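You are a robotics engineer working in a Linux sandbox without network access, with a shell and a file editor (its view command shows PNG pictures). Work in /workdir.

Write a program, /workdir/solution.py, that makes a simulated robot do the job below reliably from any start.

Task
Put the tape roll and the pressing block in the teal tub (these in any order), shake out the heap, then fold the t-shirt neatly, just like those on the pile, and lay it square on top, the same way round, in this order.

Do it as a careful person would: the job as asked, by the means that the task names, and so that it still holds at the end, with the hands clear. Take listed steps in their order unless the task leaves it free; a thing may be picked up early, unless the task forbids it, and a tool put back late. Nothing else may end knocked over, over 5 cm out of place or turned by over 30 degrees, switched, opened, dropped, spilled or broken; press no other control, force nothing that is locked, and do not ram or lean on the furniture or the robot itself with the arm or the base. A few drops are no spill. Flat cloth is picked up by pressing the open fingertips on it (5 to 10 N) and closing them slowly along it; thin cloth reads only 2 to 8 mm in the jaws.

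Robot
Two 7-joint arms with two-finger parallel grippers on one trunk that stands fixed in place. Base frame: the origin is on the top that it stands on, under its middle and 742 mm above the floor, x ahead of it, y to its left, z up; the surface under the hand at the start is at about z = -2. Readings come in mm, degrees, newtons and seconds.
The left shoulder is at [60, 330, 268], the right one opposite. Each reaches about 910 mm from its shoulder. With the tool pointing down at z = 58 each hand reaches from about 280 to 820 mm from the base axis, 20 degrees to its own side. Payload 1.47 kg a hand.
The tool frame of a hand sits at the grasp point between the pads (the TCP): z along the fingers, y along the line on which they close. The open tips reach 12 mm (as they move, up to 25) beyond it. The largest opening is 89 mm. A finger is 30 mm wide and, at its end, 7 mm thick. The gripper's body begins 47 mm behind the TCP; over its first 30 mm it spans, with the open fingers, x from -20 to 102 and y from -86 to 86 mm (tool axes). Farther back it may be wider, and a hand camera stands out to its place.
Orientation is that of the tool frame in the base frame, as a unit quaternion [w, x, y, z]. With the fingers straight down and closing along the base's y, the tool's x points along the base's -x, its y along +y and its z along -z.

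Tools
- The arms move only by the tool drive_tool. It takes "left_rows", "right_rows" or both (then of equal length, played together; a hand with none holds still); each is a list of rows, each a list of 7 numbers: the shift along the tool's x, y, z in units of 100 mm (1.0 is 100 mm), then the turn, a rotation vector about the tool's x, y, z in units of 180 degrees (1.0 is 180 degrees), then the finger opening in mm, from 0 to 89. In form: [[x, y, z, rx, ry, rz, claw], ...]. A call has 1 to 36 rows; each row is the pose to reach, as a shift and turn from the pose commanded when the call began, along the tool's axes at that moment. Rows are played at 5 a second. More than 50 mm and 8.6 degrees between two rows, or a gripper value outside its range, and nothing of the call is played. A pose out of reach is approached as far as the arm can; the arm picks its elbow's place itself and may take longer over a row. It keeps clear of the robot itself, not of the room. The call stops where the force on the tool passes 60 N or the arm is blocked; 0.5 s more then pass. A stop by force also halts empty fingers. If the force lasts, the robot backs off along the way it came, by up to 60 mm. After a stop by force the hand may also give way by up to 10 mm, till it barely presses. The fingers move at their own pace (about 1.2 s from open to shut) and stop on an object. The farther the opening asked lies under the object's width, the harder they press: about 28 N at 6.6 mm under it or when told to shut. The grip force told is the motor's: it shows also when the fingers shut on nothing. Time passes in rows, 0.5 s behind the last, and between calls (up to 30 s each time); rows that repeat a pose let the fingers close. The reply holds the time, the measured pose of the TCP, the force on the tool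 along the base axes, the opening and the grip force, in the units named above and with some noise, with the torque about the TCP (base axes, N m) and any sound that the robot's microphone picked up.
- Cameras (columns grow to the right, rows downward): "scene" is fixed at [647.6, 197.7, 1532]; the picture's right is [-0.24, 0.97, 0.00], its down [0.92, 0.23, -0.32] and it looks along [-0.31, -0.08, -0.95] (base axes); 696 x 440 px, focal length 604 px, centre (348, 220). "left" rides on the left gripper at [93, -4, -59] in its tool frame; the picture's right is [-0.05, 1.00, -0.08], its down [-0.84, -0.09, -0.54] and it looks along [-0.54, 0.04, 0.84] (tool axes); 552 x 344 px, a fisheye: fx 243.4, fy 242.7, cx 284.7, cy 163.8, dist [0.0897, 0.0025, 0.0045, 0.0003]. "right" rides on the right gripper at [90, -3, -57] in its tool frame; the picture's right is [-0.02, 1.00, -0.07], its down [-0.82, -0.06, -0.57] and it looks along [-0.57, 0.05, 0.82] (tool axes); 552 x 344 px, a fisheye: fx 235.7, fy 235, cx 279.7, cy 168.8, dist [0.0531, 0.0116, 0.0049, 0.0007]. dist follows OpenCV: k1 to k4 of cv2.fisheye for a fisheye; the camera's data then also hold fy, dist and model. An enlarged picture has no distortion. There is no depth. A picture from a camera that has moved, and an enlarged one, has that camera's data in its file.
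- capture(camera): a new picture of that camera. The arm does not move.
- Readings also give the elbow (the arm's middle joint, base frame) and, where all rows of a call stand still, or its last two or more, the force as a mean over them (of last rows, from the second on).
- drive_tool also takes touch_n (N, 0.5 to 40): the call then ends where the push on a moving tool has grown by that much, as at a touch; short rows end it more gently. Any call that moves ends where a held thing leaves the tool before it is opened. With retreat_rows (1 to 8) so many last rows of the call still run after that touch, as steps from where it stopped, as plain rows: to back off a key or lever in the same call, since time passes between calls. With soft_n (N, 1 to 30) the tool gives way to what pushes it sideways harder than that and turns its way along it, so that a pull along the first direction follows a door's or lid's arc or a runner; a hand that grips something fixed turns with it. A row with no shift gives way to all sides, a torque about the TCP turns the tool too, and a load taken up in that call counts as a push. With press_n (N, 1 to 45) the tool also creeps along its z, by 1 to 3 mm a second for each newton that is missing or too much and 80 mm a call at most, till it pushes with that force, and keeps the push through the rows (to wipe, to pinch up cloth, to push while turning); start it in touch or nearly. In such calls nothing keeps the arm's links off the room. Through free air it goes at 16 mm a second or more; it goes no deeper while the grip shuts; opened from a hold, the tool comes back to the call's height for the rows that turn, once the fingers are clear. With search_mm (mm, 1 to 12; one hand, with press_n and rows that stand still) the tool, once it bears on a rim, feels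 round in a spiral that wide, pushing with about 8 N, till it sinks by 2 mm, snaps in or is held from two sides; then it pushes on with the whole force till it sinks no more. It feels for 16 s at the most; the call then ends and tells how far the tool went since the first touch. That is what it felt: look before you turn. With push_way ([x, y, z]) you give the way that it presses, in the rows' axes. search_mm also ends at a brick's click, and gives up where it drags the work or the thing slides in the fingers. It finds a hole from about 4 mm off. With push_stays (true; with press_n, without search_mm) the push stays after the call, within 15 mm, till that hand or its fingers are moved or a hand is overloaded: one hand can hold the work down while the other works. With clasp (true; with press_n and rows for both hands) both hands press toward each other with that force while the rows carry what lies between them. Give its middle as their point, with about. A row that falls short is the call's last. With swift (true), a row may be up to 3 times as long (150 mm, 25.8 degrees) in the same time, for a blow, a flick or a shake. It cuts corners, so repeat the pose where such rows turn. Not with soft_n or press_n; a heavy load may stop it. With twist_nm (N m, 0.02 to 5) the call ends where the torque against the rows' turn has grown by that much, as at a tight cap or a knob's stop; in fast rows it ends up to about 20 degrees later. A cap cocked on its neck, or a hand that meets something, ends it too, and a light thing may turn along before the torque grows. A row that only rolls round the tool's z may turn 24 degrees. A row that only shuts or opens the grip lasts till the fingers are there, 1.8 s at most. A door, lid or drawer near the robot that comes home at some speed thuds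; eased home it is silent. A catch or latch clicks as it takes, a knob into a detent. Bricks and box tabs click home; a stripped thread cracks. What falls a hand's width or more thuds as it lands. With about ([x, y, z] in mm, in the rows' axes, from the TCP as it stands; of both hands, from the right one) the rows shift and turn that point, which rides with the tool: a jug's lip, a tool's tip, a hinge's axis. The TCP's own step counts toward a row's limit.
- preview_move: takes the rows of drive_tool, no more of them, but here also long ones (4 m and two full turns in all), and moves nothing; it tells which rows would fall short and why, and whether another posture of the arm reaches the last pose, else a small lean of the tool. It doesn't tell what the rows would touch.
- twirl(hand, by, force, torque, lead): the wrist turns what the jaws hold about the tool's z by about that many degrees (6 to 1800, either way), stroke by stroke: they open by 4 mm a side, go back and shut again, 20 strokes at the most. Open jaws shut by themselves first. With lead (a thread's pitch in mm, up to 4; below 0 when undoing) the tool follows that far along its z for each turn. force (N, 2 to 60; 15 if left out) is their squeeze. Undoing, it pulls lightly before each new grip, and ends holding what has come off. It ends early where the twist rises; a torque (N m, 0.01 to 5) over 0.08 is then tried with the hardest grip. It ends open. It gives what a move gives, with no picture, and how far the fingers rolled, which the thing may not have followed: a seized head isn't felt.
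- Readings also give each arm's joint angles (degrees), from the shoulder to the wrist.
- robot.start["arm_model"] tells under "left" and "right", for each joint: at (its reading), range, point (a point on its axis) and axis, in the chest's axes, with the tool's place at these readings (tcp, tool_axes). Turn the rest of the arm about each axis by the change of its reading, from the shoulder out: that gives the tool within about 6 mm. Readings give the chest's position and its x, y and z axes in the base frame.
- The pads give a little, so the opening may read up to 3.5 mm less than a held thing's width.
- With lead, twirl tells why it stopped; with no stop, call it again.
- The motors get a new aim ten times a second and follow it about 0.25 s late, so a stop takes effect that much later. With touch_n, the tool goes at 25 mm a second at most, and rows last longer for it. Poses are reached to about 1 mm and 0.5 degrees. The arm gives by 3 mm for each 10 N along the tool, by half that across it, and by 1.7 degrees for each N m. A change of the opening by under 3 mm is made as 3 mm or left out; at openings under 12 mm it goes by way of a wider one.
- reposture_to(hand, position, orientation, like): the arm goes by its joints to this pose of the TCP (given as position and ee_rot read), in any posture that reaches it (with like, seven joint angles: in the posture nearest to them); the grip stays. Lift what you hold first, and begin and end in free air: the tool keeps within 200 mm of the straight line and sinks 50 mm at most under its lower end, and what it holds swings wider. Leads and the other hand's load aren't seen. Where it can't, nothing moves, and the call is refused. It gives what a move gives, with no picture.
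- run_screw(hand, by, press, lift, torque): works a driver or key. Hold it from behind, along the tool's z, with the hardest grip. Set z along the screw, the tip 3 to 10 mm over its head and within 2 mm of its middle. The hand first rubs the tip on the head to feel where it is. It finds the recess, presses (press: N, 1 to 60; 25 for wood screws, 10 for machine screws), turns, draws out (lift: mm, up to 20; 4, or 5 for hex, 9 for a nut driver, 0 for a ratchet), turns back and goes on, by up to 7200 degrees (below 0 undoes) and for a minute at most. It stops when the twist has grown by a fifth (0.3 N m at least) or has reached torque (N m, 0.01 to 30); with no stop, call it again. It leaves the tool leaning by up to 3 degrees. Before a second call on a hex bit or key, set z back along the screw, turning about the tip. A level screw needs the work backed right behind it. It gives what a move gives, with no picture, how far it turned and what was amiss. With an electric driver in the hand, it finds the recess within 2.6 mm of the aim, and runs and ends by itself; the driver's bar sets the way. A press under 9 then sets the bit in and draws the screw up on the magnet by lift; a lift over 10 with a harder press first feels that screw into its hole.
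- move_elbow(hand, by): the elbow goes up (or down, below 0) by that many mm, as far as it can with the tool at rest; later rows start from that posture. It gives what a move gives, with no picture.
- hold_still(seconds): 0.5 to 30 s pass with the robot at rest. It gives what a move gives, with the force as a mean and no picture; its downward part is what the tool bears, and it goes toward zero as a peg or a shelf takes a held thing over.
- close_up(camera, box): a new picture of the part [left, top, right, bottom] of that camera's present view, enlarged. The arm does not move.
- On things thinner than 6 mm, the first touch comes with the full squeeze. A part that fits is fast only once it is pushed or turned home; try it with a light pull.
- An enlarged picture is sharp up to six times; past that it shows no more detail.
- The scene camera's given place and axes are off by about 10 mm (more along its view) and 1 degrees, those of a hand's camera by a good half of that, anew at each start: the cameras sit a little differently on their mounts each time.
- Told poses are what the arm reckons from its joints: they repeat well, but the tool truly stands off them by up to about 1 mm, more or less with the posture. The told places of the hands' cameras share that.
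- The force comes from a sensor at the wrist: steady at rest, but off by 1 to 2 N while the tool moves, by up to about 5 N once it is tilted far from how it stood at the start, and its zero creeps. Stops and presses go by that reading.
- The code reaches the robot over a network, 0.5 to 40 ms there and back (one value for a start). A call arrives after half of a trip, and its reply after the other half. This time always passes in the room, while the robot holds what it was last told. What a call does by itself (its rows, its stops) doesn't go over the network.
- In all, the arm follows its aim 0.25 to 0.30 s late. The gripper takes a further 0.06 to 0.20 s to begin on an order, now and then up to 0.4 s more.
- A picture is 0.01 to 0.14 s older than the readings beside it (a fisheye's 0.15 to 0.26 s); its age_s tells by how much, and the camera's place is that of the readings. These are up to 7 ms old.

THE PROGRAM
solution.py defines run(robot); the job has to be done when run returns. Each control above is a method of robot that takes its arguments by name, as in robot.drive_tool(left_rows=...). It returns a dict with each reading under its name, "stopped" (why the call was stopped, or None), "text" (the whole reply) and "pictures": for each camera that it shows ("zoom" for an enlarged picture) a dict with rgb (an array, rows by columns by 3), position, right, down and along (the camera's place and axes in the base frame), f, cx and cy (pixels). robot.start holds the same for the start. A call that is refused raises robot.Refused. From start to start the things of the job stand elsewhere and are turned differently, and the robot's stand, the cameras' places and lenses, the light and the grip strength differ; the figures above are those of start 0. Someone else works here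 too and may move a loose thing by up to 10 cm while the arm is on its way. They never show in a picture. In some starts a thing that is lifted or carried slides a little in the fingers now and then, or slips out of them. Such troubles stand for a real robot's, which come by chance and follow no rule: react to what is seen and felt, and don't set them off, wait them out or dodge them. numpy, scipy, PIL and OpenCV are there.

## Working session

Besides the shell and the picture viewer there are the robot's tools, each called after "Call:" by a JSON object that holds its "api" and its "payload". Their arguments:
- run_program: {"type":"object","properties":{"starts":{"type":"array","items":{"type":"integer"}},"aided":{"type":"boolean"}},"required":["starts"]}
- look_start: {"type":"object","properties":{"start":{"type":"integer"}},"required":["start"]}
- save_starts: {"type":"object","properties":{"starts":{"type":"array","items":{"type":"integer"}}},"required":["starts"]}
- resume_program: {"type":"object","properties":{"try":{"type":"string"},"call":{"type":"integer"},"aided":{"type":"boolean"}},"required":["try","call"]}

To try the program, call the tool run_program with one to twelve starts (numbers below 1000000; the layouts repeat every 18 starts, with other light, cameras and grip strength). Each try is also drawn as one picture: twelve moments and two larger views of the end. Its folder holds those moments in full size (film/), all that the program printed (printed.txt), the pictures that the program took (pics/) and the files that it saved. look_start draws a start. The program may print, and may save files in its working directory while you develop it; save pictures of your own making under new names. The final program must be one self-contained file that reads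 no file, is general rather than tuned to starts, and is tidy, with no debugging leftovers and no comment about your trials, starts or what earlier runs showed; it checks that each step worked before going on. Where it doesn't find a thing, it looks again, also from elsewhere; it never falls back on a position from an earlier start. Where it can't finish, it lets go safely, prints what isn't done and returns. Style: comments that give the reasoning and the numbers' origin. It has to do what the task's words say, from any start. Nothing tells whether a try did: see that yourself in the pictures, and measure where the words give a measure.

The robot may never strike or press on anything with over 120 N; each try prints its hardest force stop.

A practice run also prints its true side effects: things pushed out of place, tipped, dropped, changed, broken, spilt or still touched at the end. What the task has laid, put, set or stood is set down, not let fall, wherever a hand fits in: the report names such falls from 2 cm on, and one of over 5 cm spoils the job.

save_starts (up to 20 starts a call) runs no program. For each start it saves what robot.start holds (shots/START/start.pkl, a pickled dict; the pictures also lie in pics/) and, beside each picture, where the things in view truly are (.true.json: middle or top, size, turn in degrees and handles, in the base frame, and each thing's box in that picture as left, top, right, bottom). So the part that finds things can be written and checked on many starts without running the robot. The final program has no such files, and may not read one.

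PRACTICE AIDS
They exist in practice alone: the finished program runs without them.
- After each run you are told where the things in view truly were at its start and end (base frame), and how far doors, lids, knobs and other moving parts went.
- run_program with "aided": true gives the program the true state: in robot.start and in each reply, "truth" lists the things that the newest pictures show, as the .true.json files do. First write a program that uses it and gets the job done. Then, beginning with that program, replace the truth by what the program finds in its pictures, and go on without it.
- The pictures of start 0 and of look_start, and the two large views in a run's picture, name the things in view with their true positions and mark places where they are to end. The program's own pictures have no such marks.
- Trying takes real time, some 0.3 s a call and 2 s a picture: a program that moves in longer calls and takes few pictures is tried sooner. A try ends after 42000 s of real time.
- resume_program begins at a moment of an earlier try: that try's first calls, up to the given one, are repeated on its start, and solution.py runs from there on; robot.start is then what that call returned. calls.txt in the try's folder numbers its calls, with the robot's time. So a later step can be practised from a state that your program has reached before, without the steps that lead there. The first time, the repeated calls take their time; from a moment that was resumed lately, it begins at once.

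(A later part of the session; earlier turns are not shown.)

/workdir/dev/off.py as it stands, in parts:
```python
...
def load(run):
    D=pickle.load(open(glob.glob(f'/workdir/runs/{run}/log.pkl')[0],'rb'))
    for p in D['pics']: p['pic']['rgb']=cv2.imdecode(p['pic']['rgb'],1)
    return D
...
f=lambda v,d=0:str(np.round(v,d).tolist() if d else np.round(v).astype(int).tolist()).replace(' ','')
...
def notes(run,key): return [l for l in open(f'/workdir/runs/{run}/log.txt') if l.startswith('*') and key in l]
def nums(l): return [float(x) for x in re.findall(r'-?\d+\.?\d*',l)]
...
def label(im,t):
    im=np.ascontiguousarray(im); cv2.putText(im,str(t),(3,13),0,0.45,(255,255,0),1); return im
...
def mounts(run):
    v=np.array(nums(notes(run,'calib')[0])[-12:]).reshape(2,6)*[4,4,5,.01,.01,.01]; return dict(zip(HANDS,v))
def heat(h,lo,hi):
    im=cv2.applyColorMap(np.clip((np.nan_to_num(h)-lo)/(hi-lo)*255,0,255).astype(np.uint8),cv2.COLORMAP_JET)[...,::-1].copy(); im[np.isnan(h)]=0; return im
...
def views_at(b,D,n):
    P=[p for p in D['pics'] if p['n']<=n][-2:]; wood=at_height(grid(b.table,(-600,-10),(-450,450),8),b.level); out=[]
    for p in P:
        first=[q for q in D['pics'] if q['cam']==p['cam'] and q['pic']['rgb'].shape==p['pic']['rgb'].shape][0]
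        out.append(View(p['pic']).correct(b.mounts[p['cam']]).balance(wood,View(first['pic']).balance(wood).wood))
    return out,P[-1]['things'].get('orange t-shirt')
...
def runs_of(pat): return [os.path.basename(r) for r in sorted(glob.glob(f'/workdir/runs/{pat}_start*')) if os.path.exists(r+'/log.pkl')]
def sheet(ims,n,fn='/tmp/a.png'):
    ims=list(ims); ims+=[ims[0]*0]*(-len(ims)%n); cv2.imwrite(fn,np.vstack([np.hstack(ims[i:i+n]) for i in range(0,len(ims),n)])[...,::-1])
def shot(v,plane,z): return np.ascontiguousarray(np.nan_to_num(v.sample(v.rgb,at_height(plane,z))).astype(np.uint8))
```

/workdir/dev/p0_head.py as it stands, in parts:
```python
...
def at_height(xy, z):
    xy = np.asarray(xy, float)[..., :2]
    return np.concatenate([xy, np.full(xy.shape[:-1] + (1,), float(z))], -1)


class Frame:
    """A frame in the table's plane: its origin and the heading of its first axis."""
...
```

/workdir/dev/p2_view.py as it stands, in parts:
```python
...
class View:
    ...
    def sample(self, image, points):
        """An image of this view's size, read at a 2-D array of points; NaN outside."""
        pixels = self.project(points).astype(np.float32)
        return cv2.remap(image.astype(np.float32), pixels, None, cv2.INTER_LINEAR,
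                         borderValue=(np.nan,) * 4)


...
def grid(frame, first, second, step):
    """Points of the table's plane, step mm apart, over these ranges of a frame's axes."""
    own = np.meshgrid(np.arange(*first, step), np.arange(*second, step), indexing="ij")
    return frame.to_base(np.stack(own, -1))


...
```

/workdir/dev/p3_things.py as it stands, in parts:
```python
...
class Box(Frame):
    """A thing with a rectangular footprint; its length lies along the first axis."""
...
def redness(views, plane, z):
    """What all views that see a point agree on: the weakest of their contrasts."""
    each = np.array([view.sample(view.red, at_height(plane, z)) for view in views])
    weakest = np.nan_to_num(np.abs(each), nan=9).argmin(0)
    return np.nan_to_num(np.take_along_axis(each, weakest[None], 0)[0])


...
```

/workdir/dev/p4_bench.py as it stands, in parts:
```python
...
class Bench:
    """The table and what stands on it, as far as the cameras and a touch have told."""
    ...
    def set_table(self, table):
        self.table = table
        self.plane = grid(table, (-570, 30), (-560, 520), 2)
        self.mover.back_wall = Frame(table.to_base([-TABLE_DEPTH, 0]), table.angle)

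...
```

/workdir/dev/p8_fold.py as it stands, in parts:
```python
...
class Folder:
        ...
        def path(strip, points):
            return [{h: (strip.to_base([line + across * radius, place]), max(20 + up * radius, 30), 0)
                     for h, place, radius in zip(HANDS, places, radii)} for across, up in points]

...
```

Call:
{"api": "run_program", "payload": {"starts": [56,57,58,59,60,61,62,63,64,65,66,40], "aided": true}}

```text
start 56: the program ran to its end; ended at 220 s after 121 calls; force stops 0; side effects: none; picture: runs/018_start56/film.png
truly, at the start (base frame, mm): tape roll middle [380.0, -198.0, 6.0], turned -97.0 degrees; teal tub top [392.0, -315.0, 0.0], turned 90.0 degrees; pressing block middle [413.0, 49.0, 14.0], turned 56.0 degrees; orange t-shirt middle [220.0, -13.0, 25.0], its own corners (two of the hem, then the upper outer ends) [[254.0, -2.0, -3.0], [238.0, 9.0, -3.0], [157.0, -71.0, -4.0], [291.0, -8.0, -4.0]], the middle of its top edge [204.0, -79.0, 0.0], 21% lying open; folded orange t-shirt middle [314.0, 351.0, 33.0]; folded orange t-shirt middle [310.0, 344.0, 13.0]; shirt board middle [310.0, 344.0, -1.0], turned 97.0 degrees; shirt basket middle [61.0, 582.0, 23.0], turned 2.0 degrees
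truly, at the end (base frame, mm): tape roll middle [393.0, -291.0, 10.0], turned 78.0 degrees; teal tub top [392.0, -318.0, 0.0], turned 90.0 degrees; pressing block middle [394.0, -349.0, 18.0], turned 0.0 degrees; orange t-shirt middle [220.0, -13.0, 25.0], its own corners (two of the hem, then the upper outer ends) [[254.0, -2.0, -3.0], [238.0, 9.0, -3.0], [157.0, -71.0, -4.0], [291.0, -8.0, -4.0]], the middle of its top edge [204.0, -79.0, 0.0], 21% lying open; teal tub middle [392.0, -318.0, 16.0], turned 90.0 degrees; folded orange t-shirt middle [314.0, 351.0, 33.0]; folded orange t-shirt middle [310.0, 344.0, 13.0]; shirt board middle [310.0, 344.0, -1.0], turned 97.0 degrees; tea towel middle [122.0, -515.0, 19.0], its own corners [[-3.0, -533.0, 1.0], [127.0, -568.0, 0.0], [216.0, -481.0, 2.0], [36.0, -442.0, 2.0]], 27% lying open; towel basket middle [108.0, -541.0, 23.0], turned 3.0 degrees; shirt basket middle [61.0, 582.0, 23.0], turned 2.0 degrees
Trying again at the tub: test
Trying again at the tub: test

start 57: the program ran to its end; ended at 440 s after 213 calls; force stops 0; side effects: tape roll was let fall 3 cm into its place; picture: runs/018_start57/film.png
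truly, at the start (base frame, mm): tape roll middle [518.0, -248.0, 1.0], turned -103.0 degrees; teal tub top [430.0, -391.0, -4.0], turned 94.0 degrees; pressing block middle [512.0, -47.0, 11.0], turned -175.0 degrees; orange t-shirt middle [332.0, -97.0, 26.0], its own corners (two of the hem, then the upper outer ends) [[322.0, -140.0, -7.0], [305.0, -89.0, -7.0], [329.0, 19.0, -7.0], [387.0, -140.0, -7.0]], the middle of its top edge [334.0, -67.0, 48.0], 18% lying open; folded orange t-shirt middle [397.0, 234.0, 30.0]; folded orange t-shirt middle [391.0, 228.0, 10.0]; shirt board middle [392.0, 228.0, -4.0], turned 90.0 degrees; shirt basket middle [216.0, 518.0, 17.0], turned -3.0 degrees; teal tub middle [430.0, -391.0, 12.0], turned 94.0 degrees
truly, at the end (base frame, mm): tape roll middle [423.0, -357.0, 21.0], turned 4.0 degrees; teal tub top [430.0, -393.0, -4.0], turned 93.0 degrees; pressing block middle [434.0, -418.0, 15.0], turned -177.0 degrees; orange t-shirt middle [332.0, -97.0, 26.0], its own corners (two of the hem, then the upper outer ends) [[322.0, -140.0, -7.0], [305.0, -89.0, -7.0], [329.0, 19.0, -7.0], [387.0, -140.0, -7.0]], the middle of its top edge [334.0, -67.0, 48.0], 18% lying open; teal tub middle [430.0, -393.0, 12.0], turned 93.0 degrees; folded orange t-shirt middle [397.0, 234.0, 30.0]; folded orange t-shirt middle [391.0, 228.0, 10.0]; shirt board middle [392.0, 228.0, -4.0], turned 90.0 degrees; tea towel middle [171.0, -565.0, 16.0], its own corners [[43.0, -567.0, -4.0], [141.0, -608.0, -4.0], [260.0, -535.0, -3.0], [56.0, -502.0, -4.0]], 28% lying open; towel basket middle [147.0, -586.0, 17.0], turned -3.0 degrees; shirt basket middle [216.0, 518.0, 17.0], turned -3.0 degrees
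Trying again at the tub: test
Trying again at the tub: test
Trying again at the tub: the thing is no longer where it was
Trying again at the tub: the thing is no longer where it was
Trying again at the tub: the thing is no longer where it was
Trying again at the tub: the thing is no longer where it was
Trying again at the tub: the thing is no longer where it was
Trying again at the tub: the thing is no longer where it was
Trying again at the tub: the thing is no longer where it was
Trying again at the tub: the thing is no longer where it was
Trying again at the tub: the thing is no longer where it was
 not both in the tub")
<run_path>.Trouble: the tape and the block are not both in the tub

start 58: the program ran to its end; ended at 618 s after 329 calls; force stops 0; side effects: the hand isn't clear of heat tape; pressing block was let fall 3 cm into its place; picture: runs/018_start58/film.png
truly, at the start (base frame, mm): tape roll middle [475.0, -214.0, 6.0], turned -74.0 degrees; teal tub top [393.0, -401.0, 0.0], turned 98.0 degrees; pressing block middle [485.0, -22.0, 14.0], turned 128.0 degrees; orange t-shirt middle [301.0, -42.0, 31.0], its own corners (two of the hem, then the upper outer ends) [[292.0, -85.0, -3.0], [275.0, -34.0, -2.0], [298.0, 74.0, -3.0], [357.0, -84.0, -3.0]], the middle of its top edge [303.0, -12.0, 53.0], 18% lying open; folded orange t-shirt middle [342.0, 267.0, 33.0]; folded orange t-shirt middle [340.0, 259.0, 13.0]; shirt board middle [340.0, 259.0, 0.0], turned 115.0 degrees
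truly, at the end (base frame, mm): tape roll middle [416.0, -235.0, 6.0], turned 113.0 degrees; teal tub top [393.0, -401.0, 0.0], turned 98.0 degrees; pressing block middle [419.0, -420.0, 18.0], turned -162.0 degrees; orange t-shirt middle [301.0, -42.0, 31.0], its own corners (two of the hem, then the upper outer ends) [[292.0, -85.0, -3.0], [275.0, -34.0, -2.0], [298.0, 74.0, -3.0], [357.0, -84.0, -3.0]], the middle of its top edge [303.0, -12.0, 53.0], 18% lying open; teal tub middle [393.0, -401.0, 16.0], turned 98.0 degrees; folded orange t-shirt middle [342.0, 267.0, 33.0]; folded orange t-shirt middle [340.0, 259.0, 13.0]; shirt board middle [340.0, 259.0, 0.0], turned 115.0 degrees; shirt basket middle [210.0, 569.0, 25.0], turned -6.0 degrees; tea towel middle [137.0, -512.0, 18.0], its own corners [[11.0, -509.0, 2.0], [135.0, -567.0, 3.0], [239.0, -487.0, 1.0], [68.0, -423.0, 2.0]], 23% lying open; towel basket middle [120.0, -532.0, 25.0], turned -3.0 degrees
Trying again at the tub: test
Trying again at the tub: test
Trying again at the tub: the tub has been moved
Trying again at the tub: the tub has been moved
Trying again at the tub: the tub has been moved
Trying again at the tub: the tub has been moved
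Trying again at the tub: the tub has been moved
Trying again at the tub: the tub has been moved
Trying again at the tub: the tub has been moved
Trying again at the tub: the tub has been moved
Trying again at the tub: the tub has been moved
Trying again at the tub: the tub has been moved
 not both in the tub")
<run_path>.Trouble: the tape and the block are not both in the tub

start 59: the program ran to its end; ended at 262 s after 138 calls; force stops 0; side effects: none; picture: runs/018_start59/film.png
truly, at the start (base frame, mm): tape roll middle [500.0, -218.0, 3.0], turned -94.0 degrees; teal tub top [429.0, -378.0, -2.0], turned 97.0 degrees; pressing block middle [487.0, -75.0, 12.0], turned -138.0 degrees; orange t-shirt middle [310.0, -61.0, 28.0], its own corners (two of the hem, then the upper outer ends) [[300.0, -104.0, -5.0], [284.0, -53.0, -4.0], [309.0, 55.0, -5.0], [365.0, -105.0, -5.0]], the middle of its top edge [313.0, -32.0, 50.0], 18% lying open; folded orange t-shirt middle [394.0, 231.0, 31.0]; folded orange t-shirt middle [387.0, 234.0, 11.0]; shirt board middle [387.0, 234.0, -2.0], turned 16.0 degrees; shirt basket middle [177.0, 547.0, 22.0], turned -6.0 degrees
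truly, at the end (base frame, mm): tape roll middle [427.0, -352.0, 7.0], turned 88.0 degrees; teal tub top [429.0, -380.0, -2.0], turned 97.0 degrees; pressing block middle [434.0, -412.0, 15.0], turned -173.0 degrees; orange t-shirt middle [310.0, -61.0, 28.0], its own corners (two of the hem, then the upper outer ends) [[300.0, -104.0, -5.0], [284.0, -53.0, -4.0], [309.0, 55.0, -5.0], [365.0, -105.0, -5.0]], the middle of its top edge [313.0, -32.0, 50.0], 18% lying open; teal tub middle [429.0, -380.0, 13.0], turned 97.0 degrees; folded orange t-shirt middle [394.0, 231.0, 31.0]; folded orange t-shirt middle [387.0, 234.0, 11.0]; shirt board middle [387.0, 234.0, -2.0], turned 16.0 degrees; tea towel middle [134.0, -525.0, 16.0], its own corners [[11.0, -511.0, -1.0], [112.0, -592.0, -1.0], [244.0, -512.0, -1.0], [39.0, -472.0, -1.0]], 27% lying open; shirt basket middle [177.0, 547.0, 22.0], turned -6.0 degrees; towel basket middle [117.0, -546.0, 22.0], turned -4.0 degrees
Trying again at the tub: test
Trying again at the tub: test

start 60: the program ran to its end; ended at 562 s after 254 calls; force stops 0; side effects: shirt pile was pushed out of place; tape roll was let fall 4 cm into its place; pressing block was let fall 3 cm into its place; picture: runs/018_start60/film.png
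truly, at the start (base frame, mm): tape roll middle [455.0, -245.0, 10.0], turned -120.0 degrees; teal tub top [411.0, -389.0, 4.0], turned 86.0 degrees; pressing block middle [502.0, -133.0, 19.0], turned 0.0 degrees; orange t-shirt middle [389.0, -25.0, 27.0], its own corners (two of the hem, then the upper outer ends) [[481.0, -15.0, 9.0], [398.0, -18.0, 1.0], [291.0, 27.0, 1.0], [467.0, -46.0, 1.0]], the middle of its top edge [311.0, -44.0, 4.0], 22% lying open; folded orange t-shirt middle [454.0, 275.0, 37.0]; folded orange t-shirt middle [450.0, 267.0, 17.0]; teal tub middle [411.0, -389.0, 20.0], turned 86.0 degrees; shirt board middle [450.0, 268.0, 4.0], turned 103.0 degrees
truly, at the end (base frame, mm): 
Trying again at the tub: test
Trying again at the tub: the grasp missed
Trying again at the tub: the grasp missed
Trying again at the tub: the grasp missed
Trying again at the tub: the grasp missed
Trying again at the tub: arms too close at [array([439., 340., 254., 250.]), array([ 553.,  322.,  130., -210.])]
Trying again at the tub: arms too close at [array([441., 321., 254., 250.]), array([ 537.,  262.,  146., -204.])]
Trying again at the tub: the grasp missed
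Trying again at the tub: arms too close at [array([439., 340., 254., 250.]), array([ 556.,  331.,  112., -204.])]
Trying again at the tub: arms too close at [array([439., 340., 254., 250.]), array([ 561.,  329.,  121., -210.])]
Trying again at the tub: test
 not both in the tub")
<run_path>.Trouble: the tape and the block are not both in the tub

start 61: the program ran to its end; ended at 176 s after 97 calls; force stops 0; side effects: pressing block was let fall 5 cm into its place; picture: runs/018_start61/film.png
truly, at the start (base frame, mm): tape roll middle [442.0, -202.0, 8.0], turned -79.0 degrees; teal tub top [404.0, -379.0, 1.0], turned 83.0 degrees; pressing block middle [466.0, -18.0, 14.0], turned 155.0 degrees; orange t-shirt middle [279.0, -12.0, 32.0], its own corners (two of the hem, then the upper outer ends) [[287.0, 31.0, -1.0], [306.0, -19.0, -1.0], [286.0, -128.0, -2.0], [222.0, 28.0, -2.0]], the middle of its top edge [278.0, -42.0, 54.0], 18% lying open; folded orange t-shirt middle [305.0, 280.0, 35.0]; folded orange t-shirt middle [300.0, 273.0, 15.0]; shirt board middle [301.0, 274.0, 1.0], turned 97.0 degrees
truly, at the end (base frame, mm): tape roll middle [401.0, -407.0, 12.0], turned 96.0 degrees; teal tub top [404.0, -379.0, 1.0], turned 83.0 degrees; pressing block middle [408.0, -353.0, 18.0], turned 173.0 degrees; orange t-shirt middle [279.0, -12.0, 32.0], its own corners (two of the hem, then the upper outer ends) [[287.0, 31.0, -1.0], [306.0, -19.0, -1.0], [286.0, -128.0, -2.0], [222.0, 28.0, -2.0]], the middle of its top edge [278.0, -42.0, 54.0], 18% lying open; teal tub middle [404.0, -379.0, 19.0], turned 83.0 degrees; folded orange t-shirt middle [305.0, 280.0, 35.0]; folded orange t-shirt middle [300.0, 273.0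, 15.0]; shirt board middle [301.0, 274.0, 1.0], turned 97.0 degrees; tea towel middle [142.0, -523.0, 21.0], its own corners [[14.0, -506.0, 3.0], [132.0, -562.0, 2.0], [242.0, -495.0, 2.0], [45.0, -458.0, 2.0]], 24% lying open; towel basket middle [115.0, -535.0, 27.0], turned -1.0 degrees; shirt basket middle [79.0, 559.0, 27.0], turned -2.0 degrees
Trying again at the tub: test
Trying again at the tub: test

start 62: the program ran to its end; ended at 397 s after 156 calls; force stops 0; side effects: none; picture: runs/018_start62/film.png
truly, at the start (base frame, mm): tape roll middle [564.0, -183.0, 10.0], turned -78.0 degrees; teal tub top [494.0, -338.0, 4.0], turned 106.0 degrees; pressing block middle [534.0, -84.0, 19.0], turned -113.0 degrees; orange t-shirt middle [351.0, -20.0, 31.0], its own corners (two of the hem, then the upper outer ends) [[419.0, -11.0, 1.0], [354.0, -28.0, 1.0], [264.0, 25.0, 1.0], [405.0, -99.0, 1.0]], the middle of its top edge [251.0, -21.0, 5.0], 20% lying open; folded orange t-shirt middle [400.0, 282.0, 37.0]; folded orange t-shirt middle [397.0, 274.0, 18.0]; shirt board middle [397.0, 275.0, 4.0], turned 111.0 degrees
truly, at the end (base frame, mm): tape roll middle [564.0, -183.0, 10.0], turned -78.0 degrees; teal tub top [494.0, -338.0, 4.0], turned 106.0 degrees; pressing block middle [534.0, -84.0, 19.0], turned -113.0 degrees; orange t-shirt middle [351.0, -20.0, 31.0], its own corners (two of the hem, then the upper outer ends) [[419.0, -11.0, 1.0], [354.0, -28.0, 1.0], [264.0, 25.0, 1.0], [405.0, -99.0, 1.0]], the middle of its top edge [251.0, -21.0, 5.0], 20% lying open; folded orange t-shirt middle [400.0, 282.0, 37.0]; folded orange t-shirt middle [397.0, 274.0, 18.0]; shirt board middle [397.0, 275.0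, 4.0], turned 111.0 degrees; teal tub middle [494.0, -338.0, 21.0], turned 106.0 degrees
Trying again at the tub: arms too close at [array([441., 328., 253., 250.]), array([ 487.,  254.,  143., -252.])]
Trying again at the tub: arms too close at [array([441., 328., 253., 250.]), array([ 487.,  252.,  143., -252.])]
Trying again at the tub: arms too close at [array([441., 328., 253., 250.]), array([ 485.,  252.,  143., -252.])]
Trying again at the tub: arms too close at [array([444., 308., 254., 250.]), array([ 466.,  224.,  158., -234.])]
Trying again at the tub: arms too close at [array([441., 328., 253., 250.]), array([ 487.,  254.,  143., -252.])]
Trying again at the tub: arms too close at [array([441., 328., 253., 250.]), array([ 487.,  252.,  143., -252.])]
Trying again at the tub: arms too close at [array([441., 328., 253., 250.]), array([ 487.,  254.,  143., -252.])]
Trying again at the tub: arms too close at [array([441., 328., 253., 250.]), array([ 487.,  254.,  143., -252.])]
Trying again at the tub: arms too close at [array([441., 328., 253., 250.]), array([ 487.,  252.,  143., -252.])]
Trying again at the tub: arms too close at [array([441., 328., 253., 250.]), array([ 487.,  254.,  143., -252.])]
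Trying again at the tub: arms too close at [array([441., 328., 253., 250.]), array([ 487.,  252.,  143., -252.])]
Trying again at the tub: arms too close at [array([444., 308., 254., 250.]), array([ 469.,  222.,  158., -240.])]
 not both in the tub")
<run_path>.Trouble: the tape and the block are not both in the tub

start 63: the program ran to its end; ended at 271 s after 149 calls; force stops 0; side effects: none; picture: runs/018_start63/film.png
truly, at the start (base frame, mm): tape roll middle [445.0, -121.0, 6.0], turned -76.0 degrees; teal tub top [444.0, -317.0, 0.0], turned 119.0 degrees; pressing block middle [502.0, 6.0, 15.0], turned 92.0 degrees; orange t-shirt middle [298.0, -1.0, 28.0], its own corners (two of the hem, then the upper outer ends) [[278.0, 50.0, -2.0], [321.0, 3.0, -2.0], [303.0, -92.0, -3.0], [246.0, 91.0, -3.0]], the middle of its top edge [311.0, -64.0, 16.0], 17% lying open; folded orange t-shirt middle [294.0, 317.0, 34.0]; folded orange t-shirt middle [290.0, 310.0, 14.0]; shirt board middle [290.0, 310.0, 0.0], turned 102.0 degrees; shirt basket middle [92.0, 586.0, 23.0], turned 7.0 degrees
truly, at the end (base frame, mm): tape roll middle [436.0, -297.0, 11.0], turned -76.0 degrees; teal tub top [445.0, -319.0, 0.0], turned 119.0 degrees; pressing block middle [467.0, -342.0, 21.0], turned -151.0 degrees; orange t-shirt middle [298.0, -1.0, 28.0], its own corners (two of the hem, then the upper outer ends) [[278.0, 50.0, -2.0], [321.0, 3.0, -2.0], [303.0, -92.0, -3.0], [246.0, 91.0, -3.0]], the middle of its top edge [311.0, -64.0, 16.0], 17% lying open; teal tub middle [445.0, -319.0, 17.0], turned 119.0 degrees; folded orange t-shirt middle [294.0, 317.0, 34.0]; folded orange t-shirt middle [290.0, 310.0, 14.0]; shirt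 board middle [290.0, 310.0, 0.0], turned 102.0 degrees; tea towel middle [195.0, -505.0, 19.0], its own corners [[69.0, -516.0, 1.0], [192.0, -558.0, 1.0], [285.0, -477.0, 1.0], [71.0, -447.0, 1.0]], 27% lying open; towel basket middle [177.0, -527.0, 23.0], turned 4.0 degrees
Trying again at the tub: stopped in row 2 (right hand): the held thing left the tool; the commanded pose is now the measured one
Trying again at the tub: test
Trying again at the tub: test

start 64: the program ran to its end; ended at 536 s after 260 calls; force stops 0; side effects: none; picture: runs/018_start64/film.png
truly, at the start (base frame, mm): tape roll middle [383.0, -216.0, 5.0], turned -123.0 degrees; teal tub top [328.0, -351.0, -2.0], turned 90.0 degrees; pressing block middle [390.0, -104.0, 12.0], turned 174.0 degrees; orange t-shirt middle [221.0, -76.0, 26.0], its own corners (two of the hem, then the upper outer ends) [[300.0, -79.0, -4.0], [227.0, -81.0, -4.0], [182.0, 27.0, -4.0], [268.0, -158.0, -4.0]], the middle of its top edge [140.0, -45.0, 0.0], 20% lying open; folded orange t-shirt middle [307.0, 203.0, 32.0]; folded orange t-shirt middle [299.0, 199.0, 12.0]; shirt board middle [300.0, 199.0, -2.0], turned 73.0 degrees
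truly, at the end (base frame, mm): tape roll middle [330.0, -326.0, 8.0], turned -135.0 degrees; teal tub top [329.0, -353.0, -2.0], turned 90.0 degrees; pressing block middle [335.0, -379.0, 16.0], turned -180.0 degrees; orange t-shirt middle [221.0, -76.0, 26.0], its own corners (two of the hem, then the upper outer ends) [[300.0, -79.0, -4.0], [227.0, -81.0, -4.0], [182.0, 27.0, -4.0], [268.0, -158.0, -4.0]], the middle of its top edge [140.0, -45.0, 0.0], 20% lying open; teal tub middle [329.0, -353.0, 14.0], turned 90.0 degrees; folded orange t-shirt middle [307.0, 203.0, 32.0]; folded orange t-shirt middle [299.0, 199.0, 12.0]; shirt board middle [300.0, 199.0, -2.0], turned 73.0 degrees; tea towel middle [36.0, -534.0, 19.0], its own corners [[-88.0, -532.0, 0.0], [10.0, -598.0, 0.0], [158.0, -530.0, 0.0], [-75.0, -450.0, 0.0]], 24% lying open; towel basket middle [18.0, -560.0, 22.0], turned -6.0 degrees; shirt basket middle [76.0, 552.0, 22.0], turned -4.0 degrees
Trying again at the tub: test
Trying again at the tub: the grasp missed
Trying again at the tub: test
 not both in the tub")
<run_path>.Trouble: the tape and the block are not both in the tub

start 65: the program ran to its end; ended at 175 s after 97 calls; force stops 0; side effects: pressing block was let fall 4 cm into its place; picture: runs/018_start65/film.png
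truly, at the start (base frame, mm): tape roll middle [423.0, -238.0, 4.0], turned -60.0 degrees; teal tub top [345.0, -394.0, -2.0], turned 95.0 degrees; pressing block middle [434.0, -111.0, 12.0], turned -6.0 degrees; orange t-shirt middle [266.0, -44.0, 25.0], its own corners (two of the hem, then the upper outer ends) [[249.0, -2.0, -5.0], [261.0, -31.0, -3.0], [243.0, -120.0, -5.0], [165.0, -6.0, -5.0]], the middle of its top edge [298.0, -104.0, 8.0], 19% lying open; folded orange t-shirt middle [388.0, 236.0, 32.0]; folded orange t-shirt middle [383.0, 230.0, 13.0]; shirt board middle [383.0, 230.0, -2.0], turned 91.0 degrees
truly, at the end (base frame, mm): tape roll middle [348.0, -417.0, 9.0], turned 97.0 degrees; teal tub top [345.0, -394.0, -2.0], turned 95.0 degrees; pressing block middle [361.0, -348.0, 16.0], turned 4.0 degrees; orange t-shirt middle [266.0, -44.0, 25.0], its own corners (two of the hem, then the upper outer ends) [[249.0, -2.0, -5.0], [261.0, -31.0, -3.0], [243.0, -120.0, -5.0], [165.0, -6.0, -5.0]], the middle of its top edge [298.0, -104.0, 8.0], 19% lying open; teal tub middle [345.0, -394.0, 15.0], turned 95.0 degrees; folded orange t-shirt middle [388.0, 236.0, 32.0]; folded orange t-shirt middle [383.0, 230.0, 13.0]; shirt board middle [383.0, 230.0, -2.0], turned 91.0 degrees; tea towel middle [76.0, -532.0, 19.0], its own corners [[-49.0, -521.0, -1.0], [67.0, -589.0, -1.0], [176.0, -509.0, -1.0], [-16.0, -440.0, 50.0]], 29% lying open; towel basket middle [57.0, -554.0, 22.0], turned -6.0 degrees; shirt basket middle [105.0, 548.0, 22.0], turned -5.0 degrees
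Trying again at the tub: test
Trying again at the tub: test

start 66: the program ran to its end; ended at 546 s after 242 calls; force stops 0; side effects: none; picture: runs/018_start66/film.png
truly, at the start (base frame, mm): tape roll middle [551.0, -131.0, 7.0], turned -83.0 degrees; teal tub top [436.0, -331.0, 1.0], turned 99.0 degrees; pressing block middle [495.0, 33.0, 15.0], turned -58.0 degrees; orange t-shirt middle [333.0, -33.0, 30.0], its own corners (two of the hem, then the upper outer ends) [[313.0, 25.0, -2.0], [338.0, -15.0, -2.0], [336.0, -130.0, -2.0], [264.0, 34.0, -2.0]], the middle of its top edge [335.0, -82.0, 26.0], 18% lying open; folded orange t-shirt middle [345.0, 318.0, 34.0]; folded orange t-shirt middle [342.0, 310.0, 14.0]; shirt board middle [342.0, 311.0, 1.0], turned 114.0 degrees; shirt basket middle [126.0, 581.0, 26.0], turned 4.0 degrees
truly, at the end (base frame, mm): tape roll middle [551.0, -131.0, 7.0], turned -83.0 degrees; teal tub top [436.0, -332.0, 1.0], turned 98.0 degrees; pressing block middle [444.0, -357.0, 18.0], turned 9.0 degrees; orange t-shirt middle [333.0, -33.0, 30.0], its own corners (two of the hem, then the upper outer ends) [[313.0, 25.0, -2.0], [338.0, -15.0, -2.0], [336.0, -130.0, -2.0], [264.0, 34.0, -2.0]], the middle of its top edge [335.0, -82.0, 26.0], 18% lying open; teal tub middle [436.0, -332.0, 16.0], turned 98.0 degrees; folded orange t-shirt middle [345.0, 318.0, 34.0]; folded orange t-shirt middle [342.0, 310.0, 14.0]; shirt board middle [342.0, 311.0, 1.0], turned 114.0 degrees; tea towel middle [213.0, -518.0, 19.0], its own corners [[85.0, -527.0, 3.0], [200.0, -584.0, 2.0], [322.0, -470.0, 2.0], [137.0, -493.0, 2.0]], 20% lying open; towel basket middle [204.0, -539.0,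 26.0], turned 3.0 degrees
Trying again at the tub: test
 not both in the tub")
<run_path>.Trouble: the tape and the block are not both in the tub

start 40: the program ran to its end; ended at 213 s after 117 calls; force stops 0; side effects: none; picture: runs/018_start40/film.png
truly, at the start (base frame, mm): tape roll middle [475.0, -214.0, 6.0], turned -74.0 degrees; teal tub top [393.0, -401.0, 0.0], turned 98.0 degrees; pressing block middle [485.0, -22.0, 14.0], turned 128.0 degrees; orange t-shirt middle [301.0, -42.0, 31.0], its own corners (two of the hem, then the upper outer ends) [[292.0, -85.0, -3.0], [275.0, -34.0, -2.0], [298.0, 74.0, -3.0], [357.0, -84.0, -3.0]], the middle of its top edge [303.0, -12.0, 53.0], 18% lying open; folded orange t-shirt middle [342.0, 267.0, 33.0]; folded orange t-shirt middle [340.0, 259.0, 13.0]; shirt board middle [340.0, 259.0, 0.0], turned 115.0 degrees; shirt basket middle [210.0, 569.0, 25.0], turned -6.0 degrees
truly, at the end (base frame, mm): tape roll middle [392.0, -380.0, 10.0], turned -73.0 degrees; teal tub top [394.0, -405.0, 0.0], turned 98.0 degrees; pressing block middle [399.0, -437.0, 18.0], turned -172.0 degrees; orange t-shirt middle [301.0, -42.0, 31.0], its own corners (two of the hem, then the upper outer ends) [[292.0, -85.0, -3.0], [275.0, -34.0, -2.0], [298.0, 74.0, -3.0], [357.0, -84.0, -3.0]], the middle of its top edge [303.0, -12.0, 53.0], 18% lying open; teal tub middle [394.0, -405.0, 16.0], turned 98.0 degrees; folded orange t-shirt middle [342.0, 267.0, 33.0]; folded orange t-shirt middle [340.0, 259.0, 13.0]; shirt board middle [340.0, 259.0, 0.0], turned 115.0 degrees; tea towel middle [137.0, -512.0, 18.0], its own corners [[11.0, -509.0, 2.0], [135.0, -567.0, 3.0], [239.0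, -487.0, 1.0], [68.0, -423.0, 2.0]], 23% lying open; towel basket middle [120.0, -532.0, 25.0], turned -3.0 degrees; shirt basket middle [210.0, 569.0, 25.0], turned -6.0 degrees
Trying again at the tub: stopped in row 5 (right hand): the held thing left the tool; the commanded pose is now the measured one
Trying again at the tub: test
```

```bash
cd /workdir/runs; for s in 56 57 58 59 60 62 63 64 66 40; do echo "== $s $(grep '^\*' 018_start$s/log.txt | grep -vE 'calib|edge|level|CRASH| tub \[|score 0.4$|score 0.0$|down' | sed -E 's/^\* //; s/, /,/g; s/\.0//g; s/ score//' | head -24 | tr '\n' ';' | cut -c1-640)"; done
```

```text
== 56 #32 block 0.9;#37 block 0.9;#37 block [413.1,49.7] 55.8 [108.8,41.8];#46 DROPPED -19 [14.9,-14.4] [0,37] 180;#50 block 1;#50 block in [14.9,-13.9] -12.6 -20.1;#56 block 0.7;#61 block 1;#61 block [406.2,-328.5] -12.5 [110.1,41.5];#67 check tub 0;#74 block 1;#74 block in [1.1,-31.6] 0 -18.7;#80 tape 0.9;#85 tape 0.9;#85 tape [380.4,-197.6];#89 lane [-11.9,67];#94 DROPPED 2 [12.9,153.8] [-5,17] 180;#98 block 1;#98 block in [0.8,-31.7] -0.1 -18.5;#104 tape 0.9;#109 tape 0.9;#109 tape [405.3,-162];#113 lane [-11.9,67];#115 check tub 0;
== 57 #32 block 1;#37 block 0.9;#37 block [512,-47.2] 5.3 [119,44.6];#46 DROPPED 47 [34.4,118.4] [-8,30] 0;#56 block 0.9;#61 block 0.9;#61 block [459.6,-268.9] -6.2 [118.8,45.1];#67 check tub 52;#74 block 1;#74 block in [0.2,-25.8] 0.3 -18.4;#80 tape 0.9;#85 tape 0.7;#85 tape [525.6,-217.5];#89 lane [-3.7,63.3];#94 DROPPED -18 [-6.9,34.6] [-14,56] 90;#98 block 1;#98 block in [0,-25.6] 0.3 -18.6;#104 tape 0.6;#111 block 1;#111 block in [0.3,-25.6] 0.3 -18.5;#117 tape 0.5;#124 block 1;#124 block in [0.1,-25.6] 0.3 -18.5;#130 tape 0.6;
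== 58 #32 block 1;#37 block 0.9;#37 block [486.2,-21.9] -52.5 [110.7,42.1];#46 DROPPED -10 [21.9,-22.1] [0,35] 180;#50 block 1;#50 block in [23,-23.1] 10.1 -14.3;#56 tape 0.8;#61 tape 0.8;#61 tape [474.9,-215.2];#65 lane [6.2,66.3];#70 DROPPED 22 [42.7,92.3] [45,66] 0;#74 block 1;#74 block in [23,-23.2] 10.3 -14.2;#80 tape 0.9;#85 tape 0.8;#85 tape [411.7,-235];#89 lane [6.3,66.2];#91 check tub 467;#100 block 1;#100 block in [23,-23.2] 10.2 -14.3;#106 tape 0.9;#111 tape 0.8;#111 tape [412,-235];#115 lane [6.2,66.3];
== 59 #32 block 0.9;#37 block 0.9;#37 block [486.5,-75.2] 41.8 [108.4,41.9];#46 DROPPED 34 [29.4,119] [-6,29] 0;#56 block 0.8;#61 block 0.9;#61 block [445.5,-255.5] -15 [107.6,41.7];#61 draw clear;#73 block 0.8;#78 block 0.8;#78 block [451,-209.5] -14.7 [108.2,41.6];#84 check tub 0;#91 block 1;#91 block in [0.1,-33.2] 0.1 -19.7;#97 tape 0.8;#102 tape 0.8;#102 tape [509.8,-179.2];#106 lane [-13.3,69.8];#111 DROPPED 24 [45,97.4] [43,62] 0;#115 block 1;#115 block in [0.1,-33.2] -0.1 -19.5;#121 tape 0.8;#126 tape 0.8;#126 tape [458.7,-246.2];
== 60 #32 block 0.6;#37 block 0.7;#37 block [500.6,-132.1] -0.5 [124.4,47.3];#46 DROPPED -3 [21.1,70.9] [40,78] 0;#56 block 0.6;#61 block 0.6;#61 block [550,263.1] -90 [116,44];#78 block 0.6;#83 block 0.6;#83 block [551.7,258.9] 84 [116,44];#100 block 0.6;#105 block 0.6;#105 block [574.8,273.3] -84 [116,44];#122 block 0.6;#127 block 0.6;#127 block [591.4,254] 72 [116,44];#144 block 0.6;#155 block 0.6;#166 block 0.6;#171 block 0.7;#171 block [561.3,334.4] -18 [116,44];#188 block 0.6;#193 block 0.7;#193 block [556.2,346.8] -12 [116,44];
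== 62 #32 block 0.6;#43 block 0.6;#54 block 0.6;#65 block 0.6;#76 block 0.6;#87 block 0.6;#98 block 0.6;#109 block 0.6;#120 block 0.6;#131 block 0.6;#142 block 0.6;#153 block 0.6;#156 END [110.3,232.3] [0,38] 0;#156 END [111.7,128.9] [0,21] 0;
== 63 #19 plan elbow left [19.7,317.6,562.7] [37.2,366.8,562.5] [20,318.1,562.7];#20 plan elbow right [20.1,-318.3,562.8] [37.2,-367,562.5] [20,-318.2,562.9];#35 block 0.9;#40 block 1;#40 block [502.2,4.1] -87.8 [105.9,40.5];#54 block 0.9;#59 block 1;#59 block [491,1.1] -91 [106,40.1];#68 DROPPED -12 [24.9,7.4] [0,42] 90;#72 block 1;#72 block in [24.1,9.4] 3.1 -19;#78 block 0.8;#83 block 1;#83 block [456.5,-301.5] 31.6 [104.8,36.6];#89 check tub 0;#96 block 1;#96 block in [5.3,-29.9] -0.2 -17.2;#102 tape 0.8;#107 tape 0.9;#107 tape [443.4,-120.9];#111 lane [-11.5,62.5];#116 DROPPED 29 [44.4,104.4] [-4,17] 0;#123 block 1;#123 block in [5.2
== 64 #32 block 0.9;#37 block 0.8;#37 block [376.6,-102.1] -6.2 [139.6,41.6];#46 DROPPED -6 [19.5,-17] [-1,33] 180;#50 block 1;#50 block in [19.8,-15.9] 5.8 -14.2;#50 tape 0.1;#56 block 0.6;#61 block 1;#61 block [346.2,-366.4] 6 [105.4,40.9];#61 draw clear;#67 block 1;#67 block in [-13.9,16] 5.8 -21.1;#73 block 0.9;#78 block 1;#78 block [312.8,-334.6] 6 [105.1,40.7];#78 draw clear;#84 block 1;#84 block in [21.1,-15.5] 5.8 -12.8;#90 block 0.6;#95 block 1;#95 block [347.3,-365.8] 6.2 [105.1,41.1];#95 draw clear;#101 block 1;
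== 66 #32 block 0.9;#37 block 0.9;#37 block [495.6,32.3] -58.5 [113.7,42.7];#46 DROPPED -13 [13.9,-18.3] [1,36] 180;#50 block 1;#50 block in [14.7,-17.5] 15.2 -13.4;#56 block 0.8;#61 block 1;#61 block [451.2,-346.4] 23.9 [111.1,42.7];#61 draw clear;#67 block 1;#67 block in [-8.9,21.9] 15.6 -9.8;#73 block 0.9;#78 block 1;#78 block [422.4,-311] 23.7 [109.8,42.2];#78 draw clear;#84 block 1;#84 block in [14.8,-16] 14.9 -14.1;#90 block 0.8;#95 block 1;#95 block [451.2,-345.4] 23.5 [111.1,42.4];#95 draw clear;#101 block 1;#101 block in [-10.6,22.6] 14.9 -9.6;
== 40 #32 block 1;#37 block 0.9;#37 block [485.8,-24.1] -52 [108.8,41.5];#52 block 1;#57 block 0.9;#57 block [477.3,-67.4] -42.9 [108.8,41.7];#63 check tub 0;#70 block 1;#70 block in [-0.6,-32.4] -0.2 -16.8;#76 tape 0.9;#81 tape 0.8;#81 tape [475.3,-213.5];#85 lane [-12.2,66.3];#90 DROPPED 33 [41.2,99.3] [-4,17] 0;#94 block 1;#94 block in [-0.6,-32.1] -0.2 -17.1;#100 tape 0.8;#105 tape 0.8;#105 tape [421.5,-300.8];#109 lane [-11.9,66.3];#111 check tub 30;#117 block 0.9;#117 block in [-0.6,-32] -0.3 -16.9;#117 tape 1;
```

```bash
cd /workdir/dev && cat >> off.py <<'E'
def tub_bench(run):
    b=Bench.__new__(Bench); b.mover=type('M',(),{})(); e=nums(notes(run,' edge ')[0]); b.set_table(Frame(e[1:3],e[3])); b.level=nums(notes(run,'level')[0])[1]; b.mounts=mounts(run)
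    t=notes(run,' tub [')
    if t: t=nums(t[0]); b.tub=Box(t[1:3],t[3],t[4:6],41)
    return b
E
cat > /tmp/q.py <<'E'
import sys; sys.path.insert(0,'/workdir/dev')
from off import *
ims=[]
for s,n in ((62,32),(60,32),(60,56)):
    run=f'018_start{s}'; D=load(run); b=tub_bench(run); V,_=views_at(b,D,n); P=b.plane[::-1,::-1][:230,30:-30]
    ims+=[label(shot(V[1],P,36),s),heat(redness(V,P,36),-0.1,0.3)]
for s,n in ((58,91),(57,98)):
    run=f'018_start{s}'; D=load(run); b=tub_bench(run); V,_=views_at(b,D,n)
    ims+=[label(cv2.resize(V[1].rgb[:265],(480,230)),s),cv2.resize(heat(V[1].red[:265],-0.3,0.3),(480,230))]
sheet(ims,2)
E
python3 /tmp/q.py
```

```text
(no output)
```

View /tmp/a.png

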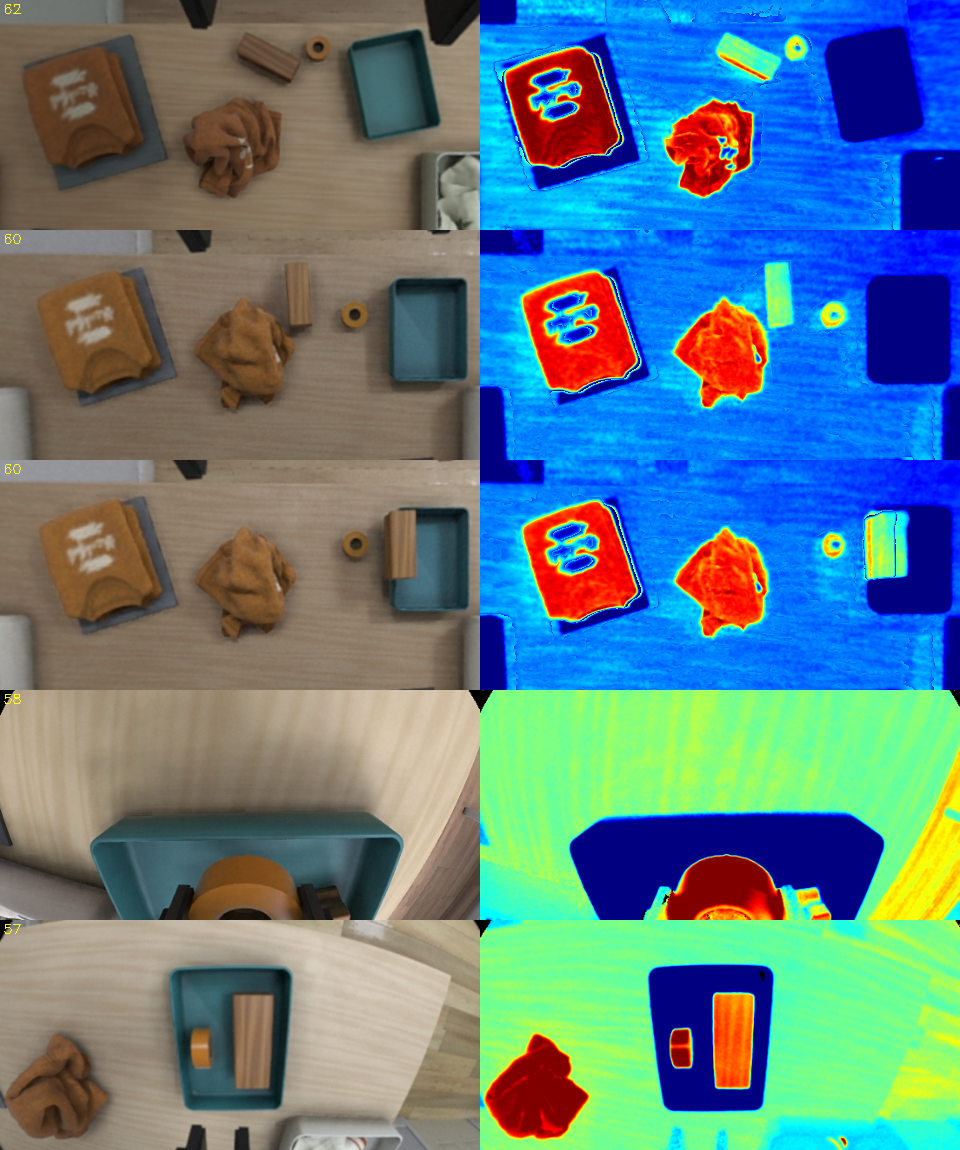

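```bash
cd /workdir/dev && cat > /tmp/q.py <<'E'
import sys; sys.path.insert(0,'/workdir/dev')
from off import *
seen={}; 
for run in runs_of('01[0-9]')[::-1]:
    s=int(run.split('start')[1])
    if s in seen or not notes(run,'calib') or not notes(run,'level'): continue
    D=load(run); b=tub_bench(run); T=D['pics'][1]['things']
    if 'pressing block' not in T: continue
    V,_=views_at(b,D,D['pics'][1]['n']); Z,_=views_at(b,D,D['pics'][3]['n'])
    seen[s]=dict(run=run,table=(b.table.origin,b.table.angle),level=b.level,mounts=b.mounts,pics=[{**p['pic'],'rgb':cv2.imencode('.png',p['pic']['rgb'])[1]} for p in D['pics'][:4]],T=T)
    def at(v,c,z,r): return np.nanmedian(v.sample(v.red,at_height(grid(Frame(c,0),(-r,r),(-r,r),2),z)))
    p=T['folded orange t-shirt']['centre']; k=T['pressing block']['centre']; t=T['tape roll']['centre']; u=T['teal tub']; u=u.get('top',u.get('centre'))
    print(s,*[f([100*np.nan_to_num(at(v,*a)) for a in ((p,40,80),(k,33,14),(t,17,18),(u,0,40))])[1:-1] for v in V],end=' | ')
pickle.dump(seen,open('/tmp/first.pkl','wb'))
E
python3 /tmp/q.py 2>&1 | grep -v Warn
```

```text
66 34,15,20,-62 31,18,13,-57 | 65 32,14,21,-57 35,20,25,-72 | 64 33,16,11,-54 29,19,18,-49 | 63 40,19,8,-43 41,25,27,-44 | 62 30,9,13,-63 29,12,18,-59 | 61 45,22,12,-65 37,25,20,-51 | 60 26,10,16,-57 24,11,14,-59 | 59 39,23,26,-48 39,28,31,-47 | 58 33,16,16,-51 35,22,21,-51 | 57 36,16,21,-63 31,17,23,-51 | 56 35,17,25,-65 34,20,23,-72 | 40 39,18,17,-71 35,22,23,-59 | 50 42,16,12,-56 38,21,24,-50 | 49 37,12,16,-56 33,14,22,-51 | 48 35,20,25,-58 32,24,20,-54 | 46 44,24,15,-63 34,24,22,-44 | 45 30,16,5,-53 28,19,25,-55 | 44 37,18,26,-48 37,22,28,-47 | 42 39,17,19,-52 42,23,27,-53 | 41 26,12,19,-72 26,12,16,-77 | 38 40,19,33,-71 37,21,29,-70 | 37 28,11,5,-58 28,15,19,-60 | 36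 33,16,28,-71 29,15,25,-63 | 35 36,16,19,-57 33,20,21,-50 | 34 36,15,13,-58 30,18,20,-45 | 33 38,22,14,-51 32,24,24,-47 | 32 36,17,12,-62 31,20,24,-50 | 30 33,16,24,-54 33,20,17,-64 | 29 40,20,33,-66 38,21,31,-66 | 28 36,15,13,-56 35,20,24,-53 | 25 45,17,13,-66 36,18,22,-48 | 23 37,15,15,-60 32,19,17,-49 | 21 34,16,17,-58 32,20,20,-51 | 19 31,14,26,-63 31,15,24,-71 | 31 33,14,14,-51 36,22,23,-54 | 27 33,14,2,-58 27,16,16,-48 | 26 37,15,22,-64 35,18,20,-61 | 24 41,17,21,-59 36,20,22,-47 | 22 44,18,18,-57 45,23,27,-53 | 20 32,18,24,-63 33,20,25,-68 | 18 38,23,31,-56 36,24,31,-56 | 
```

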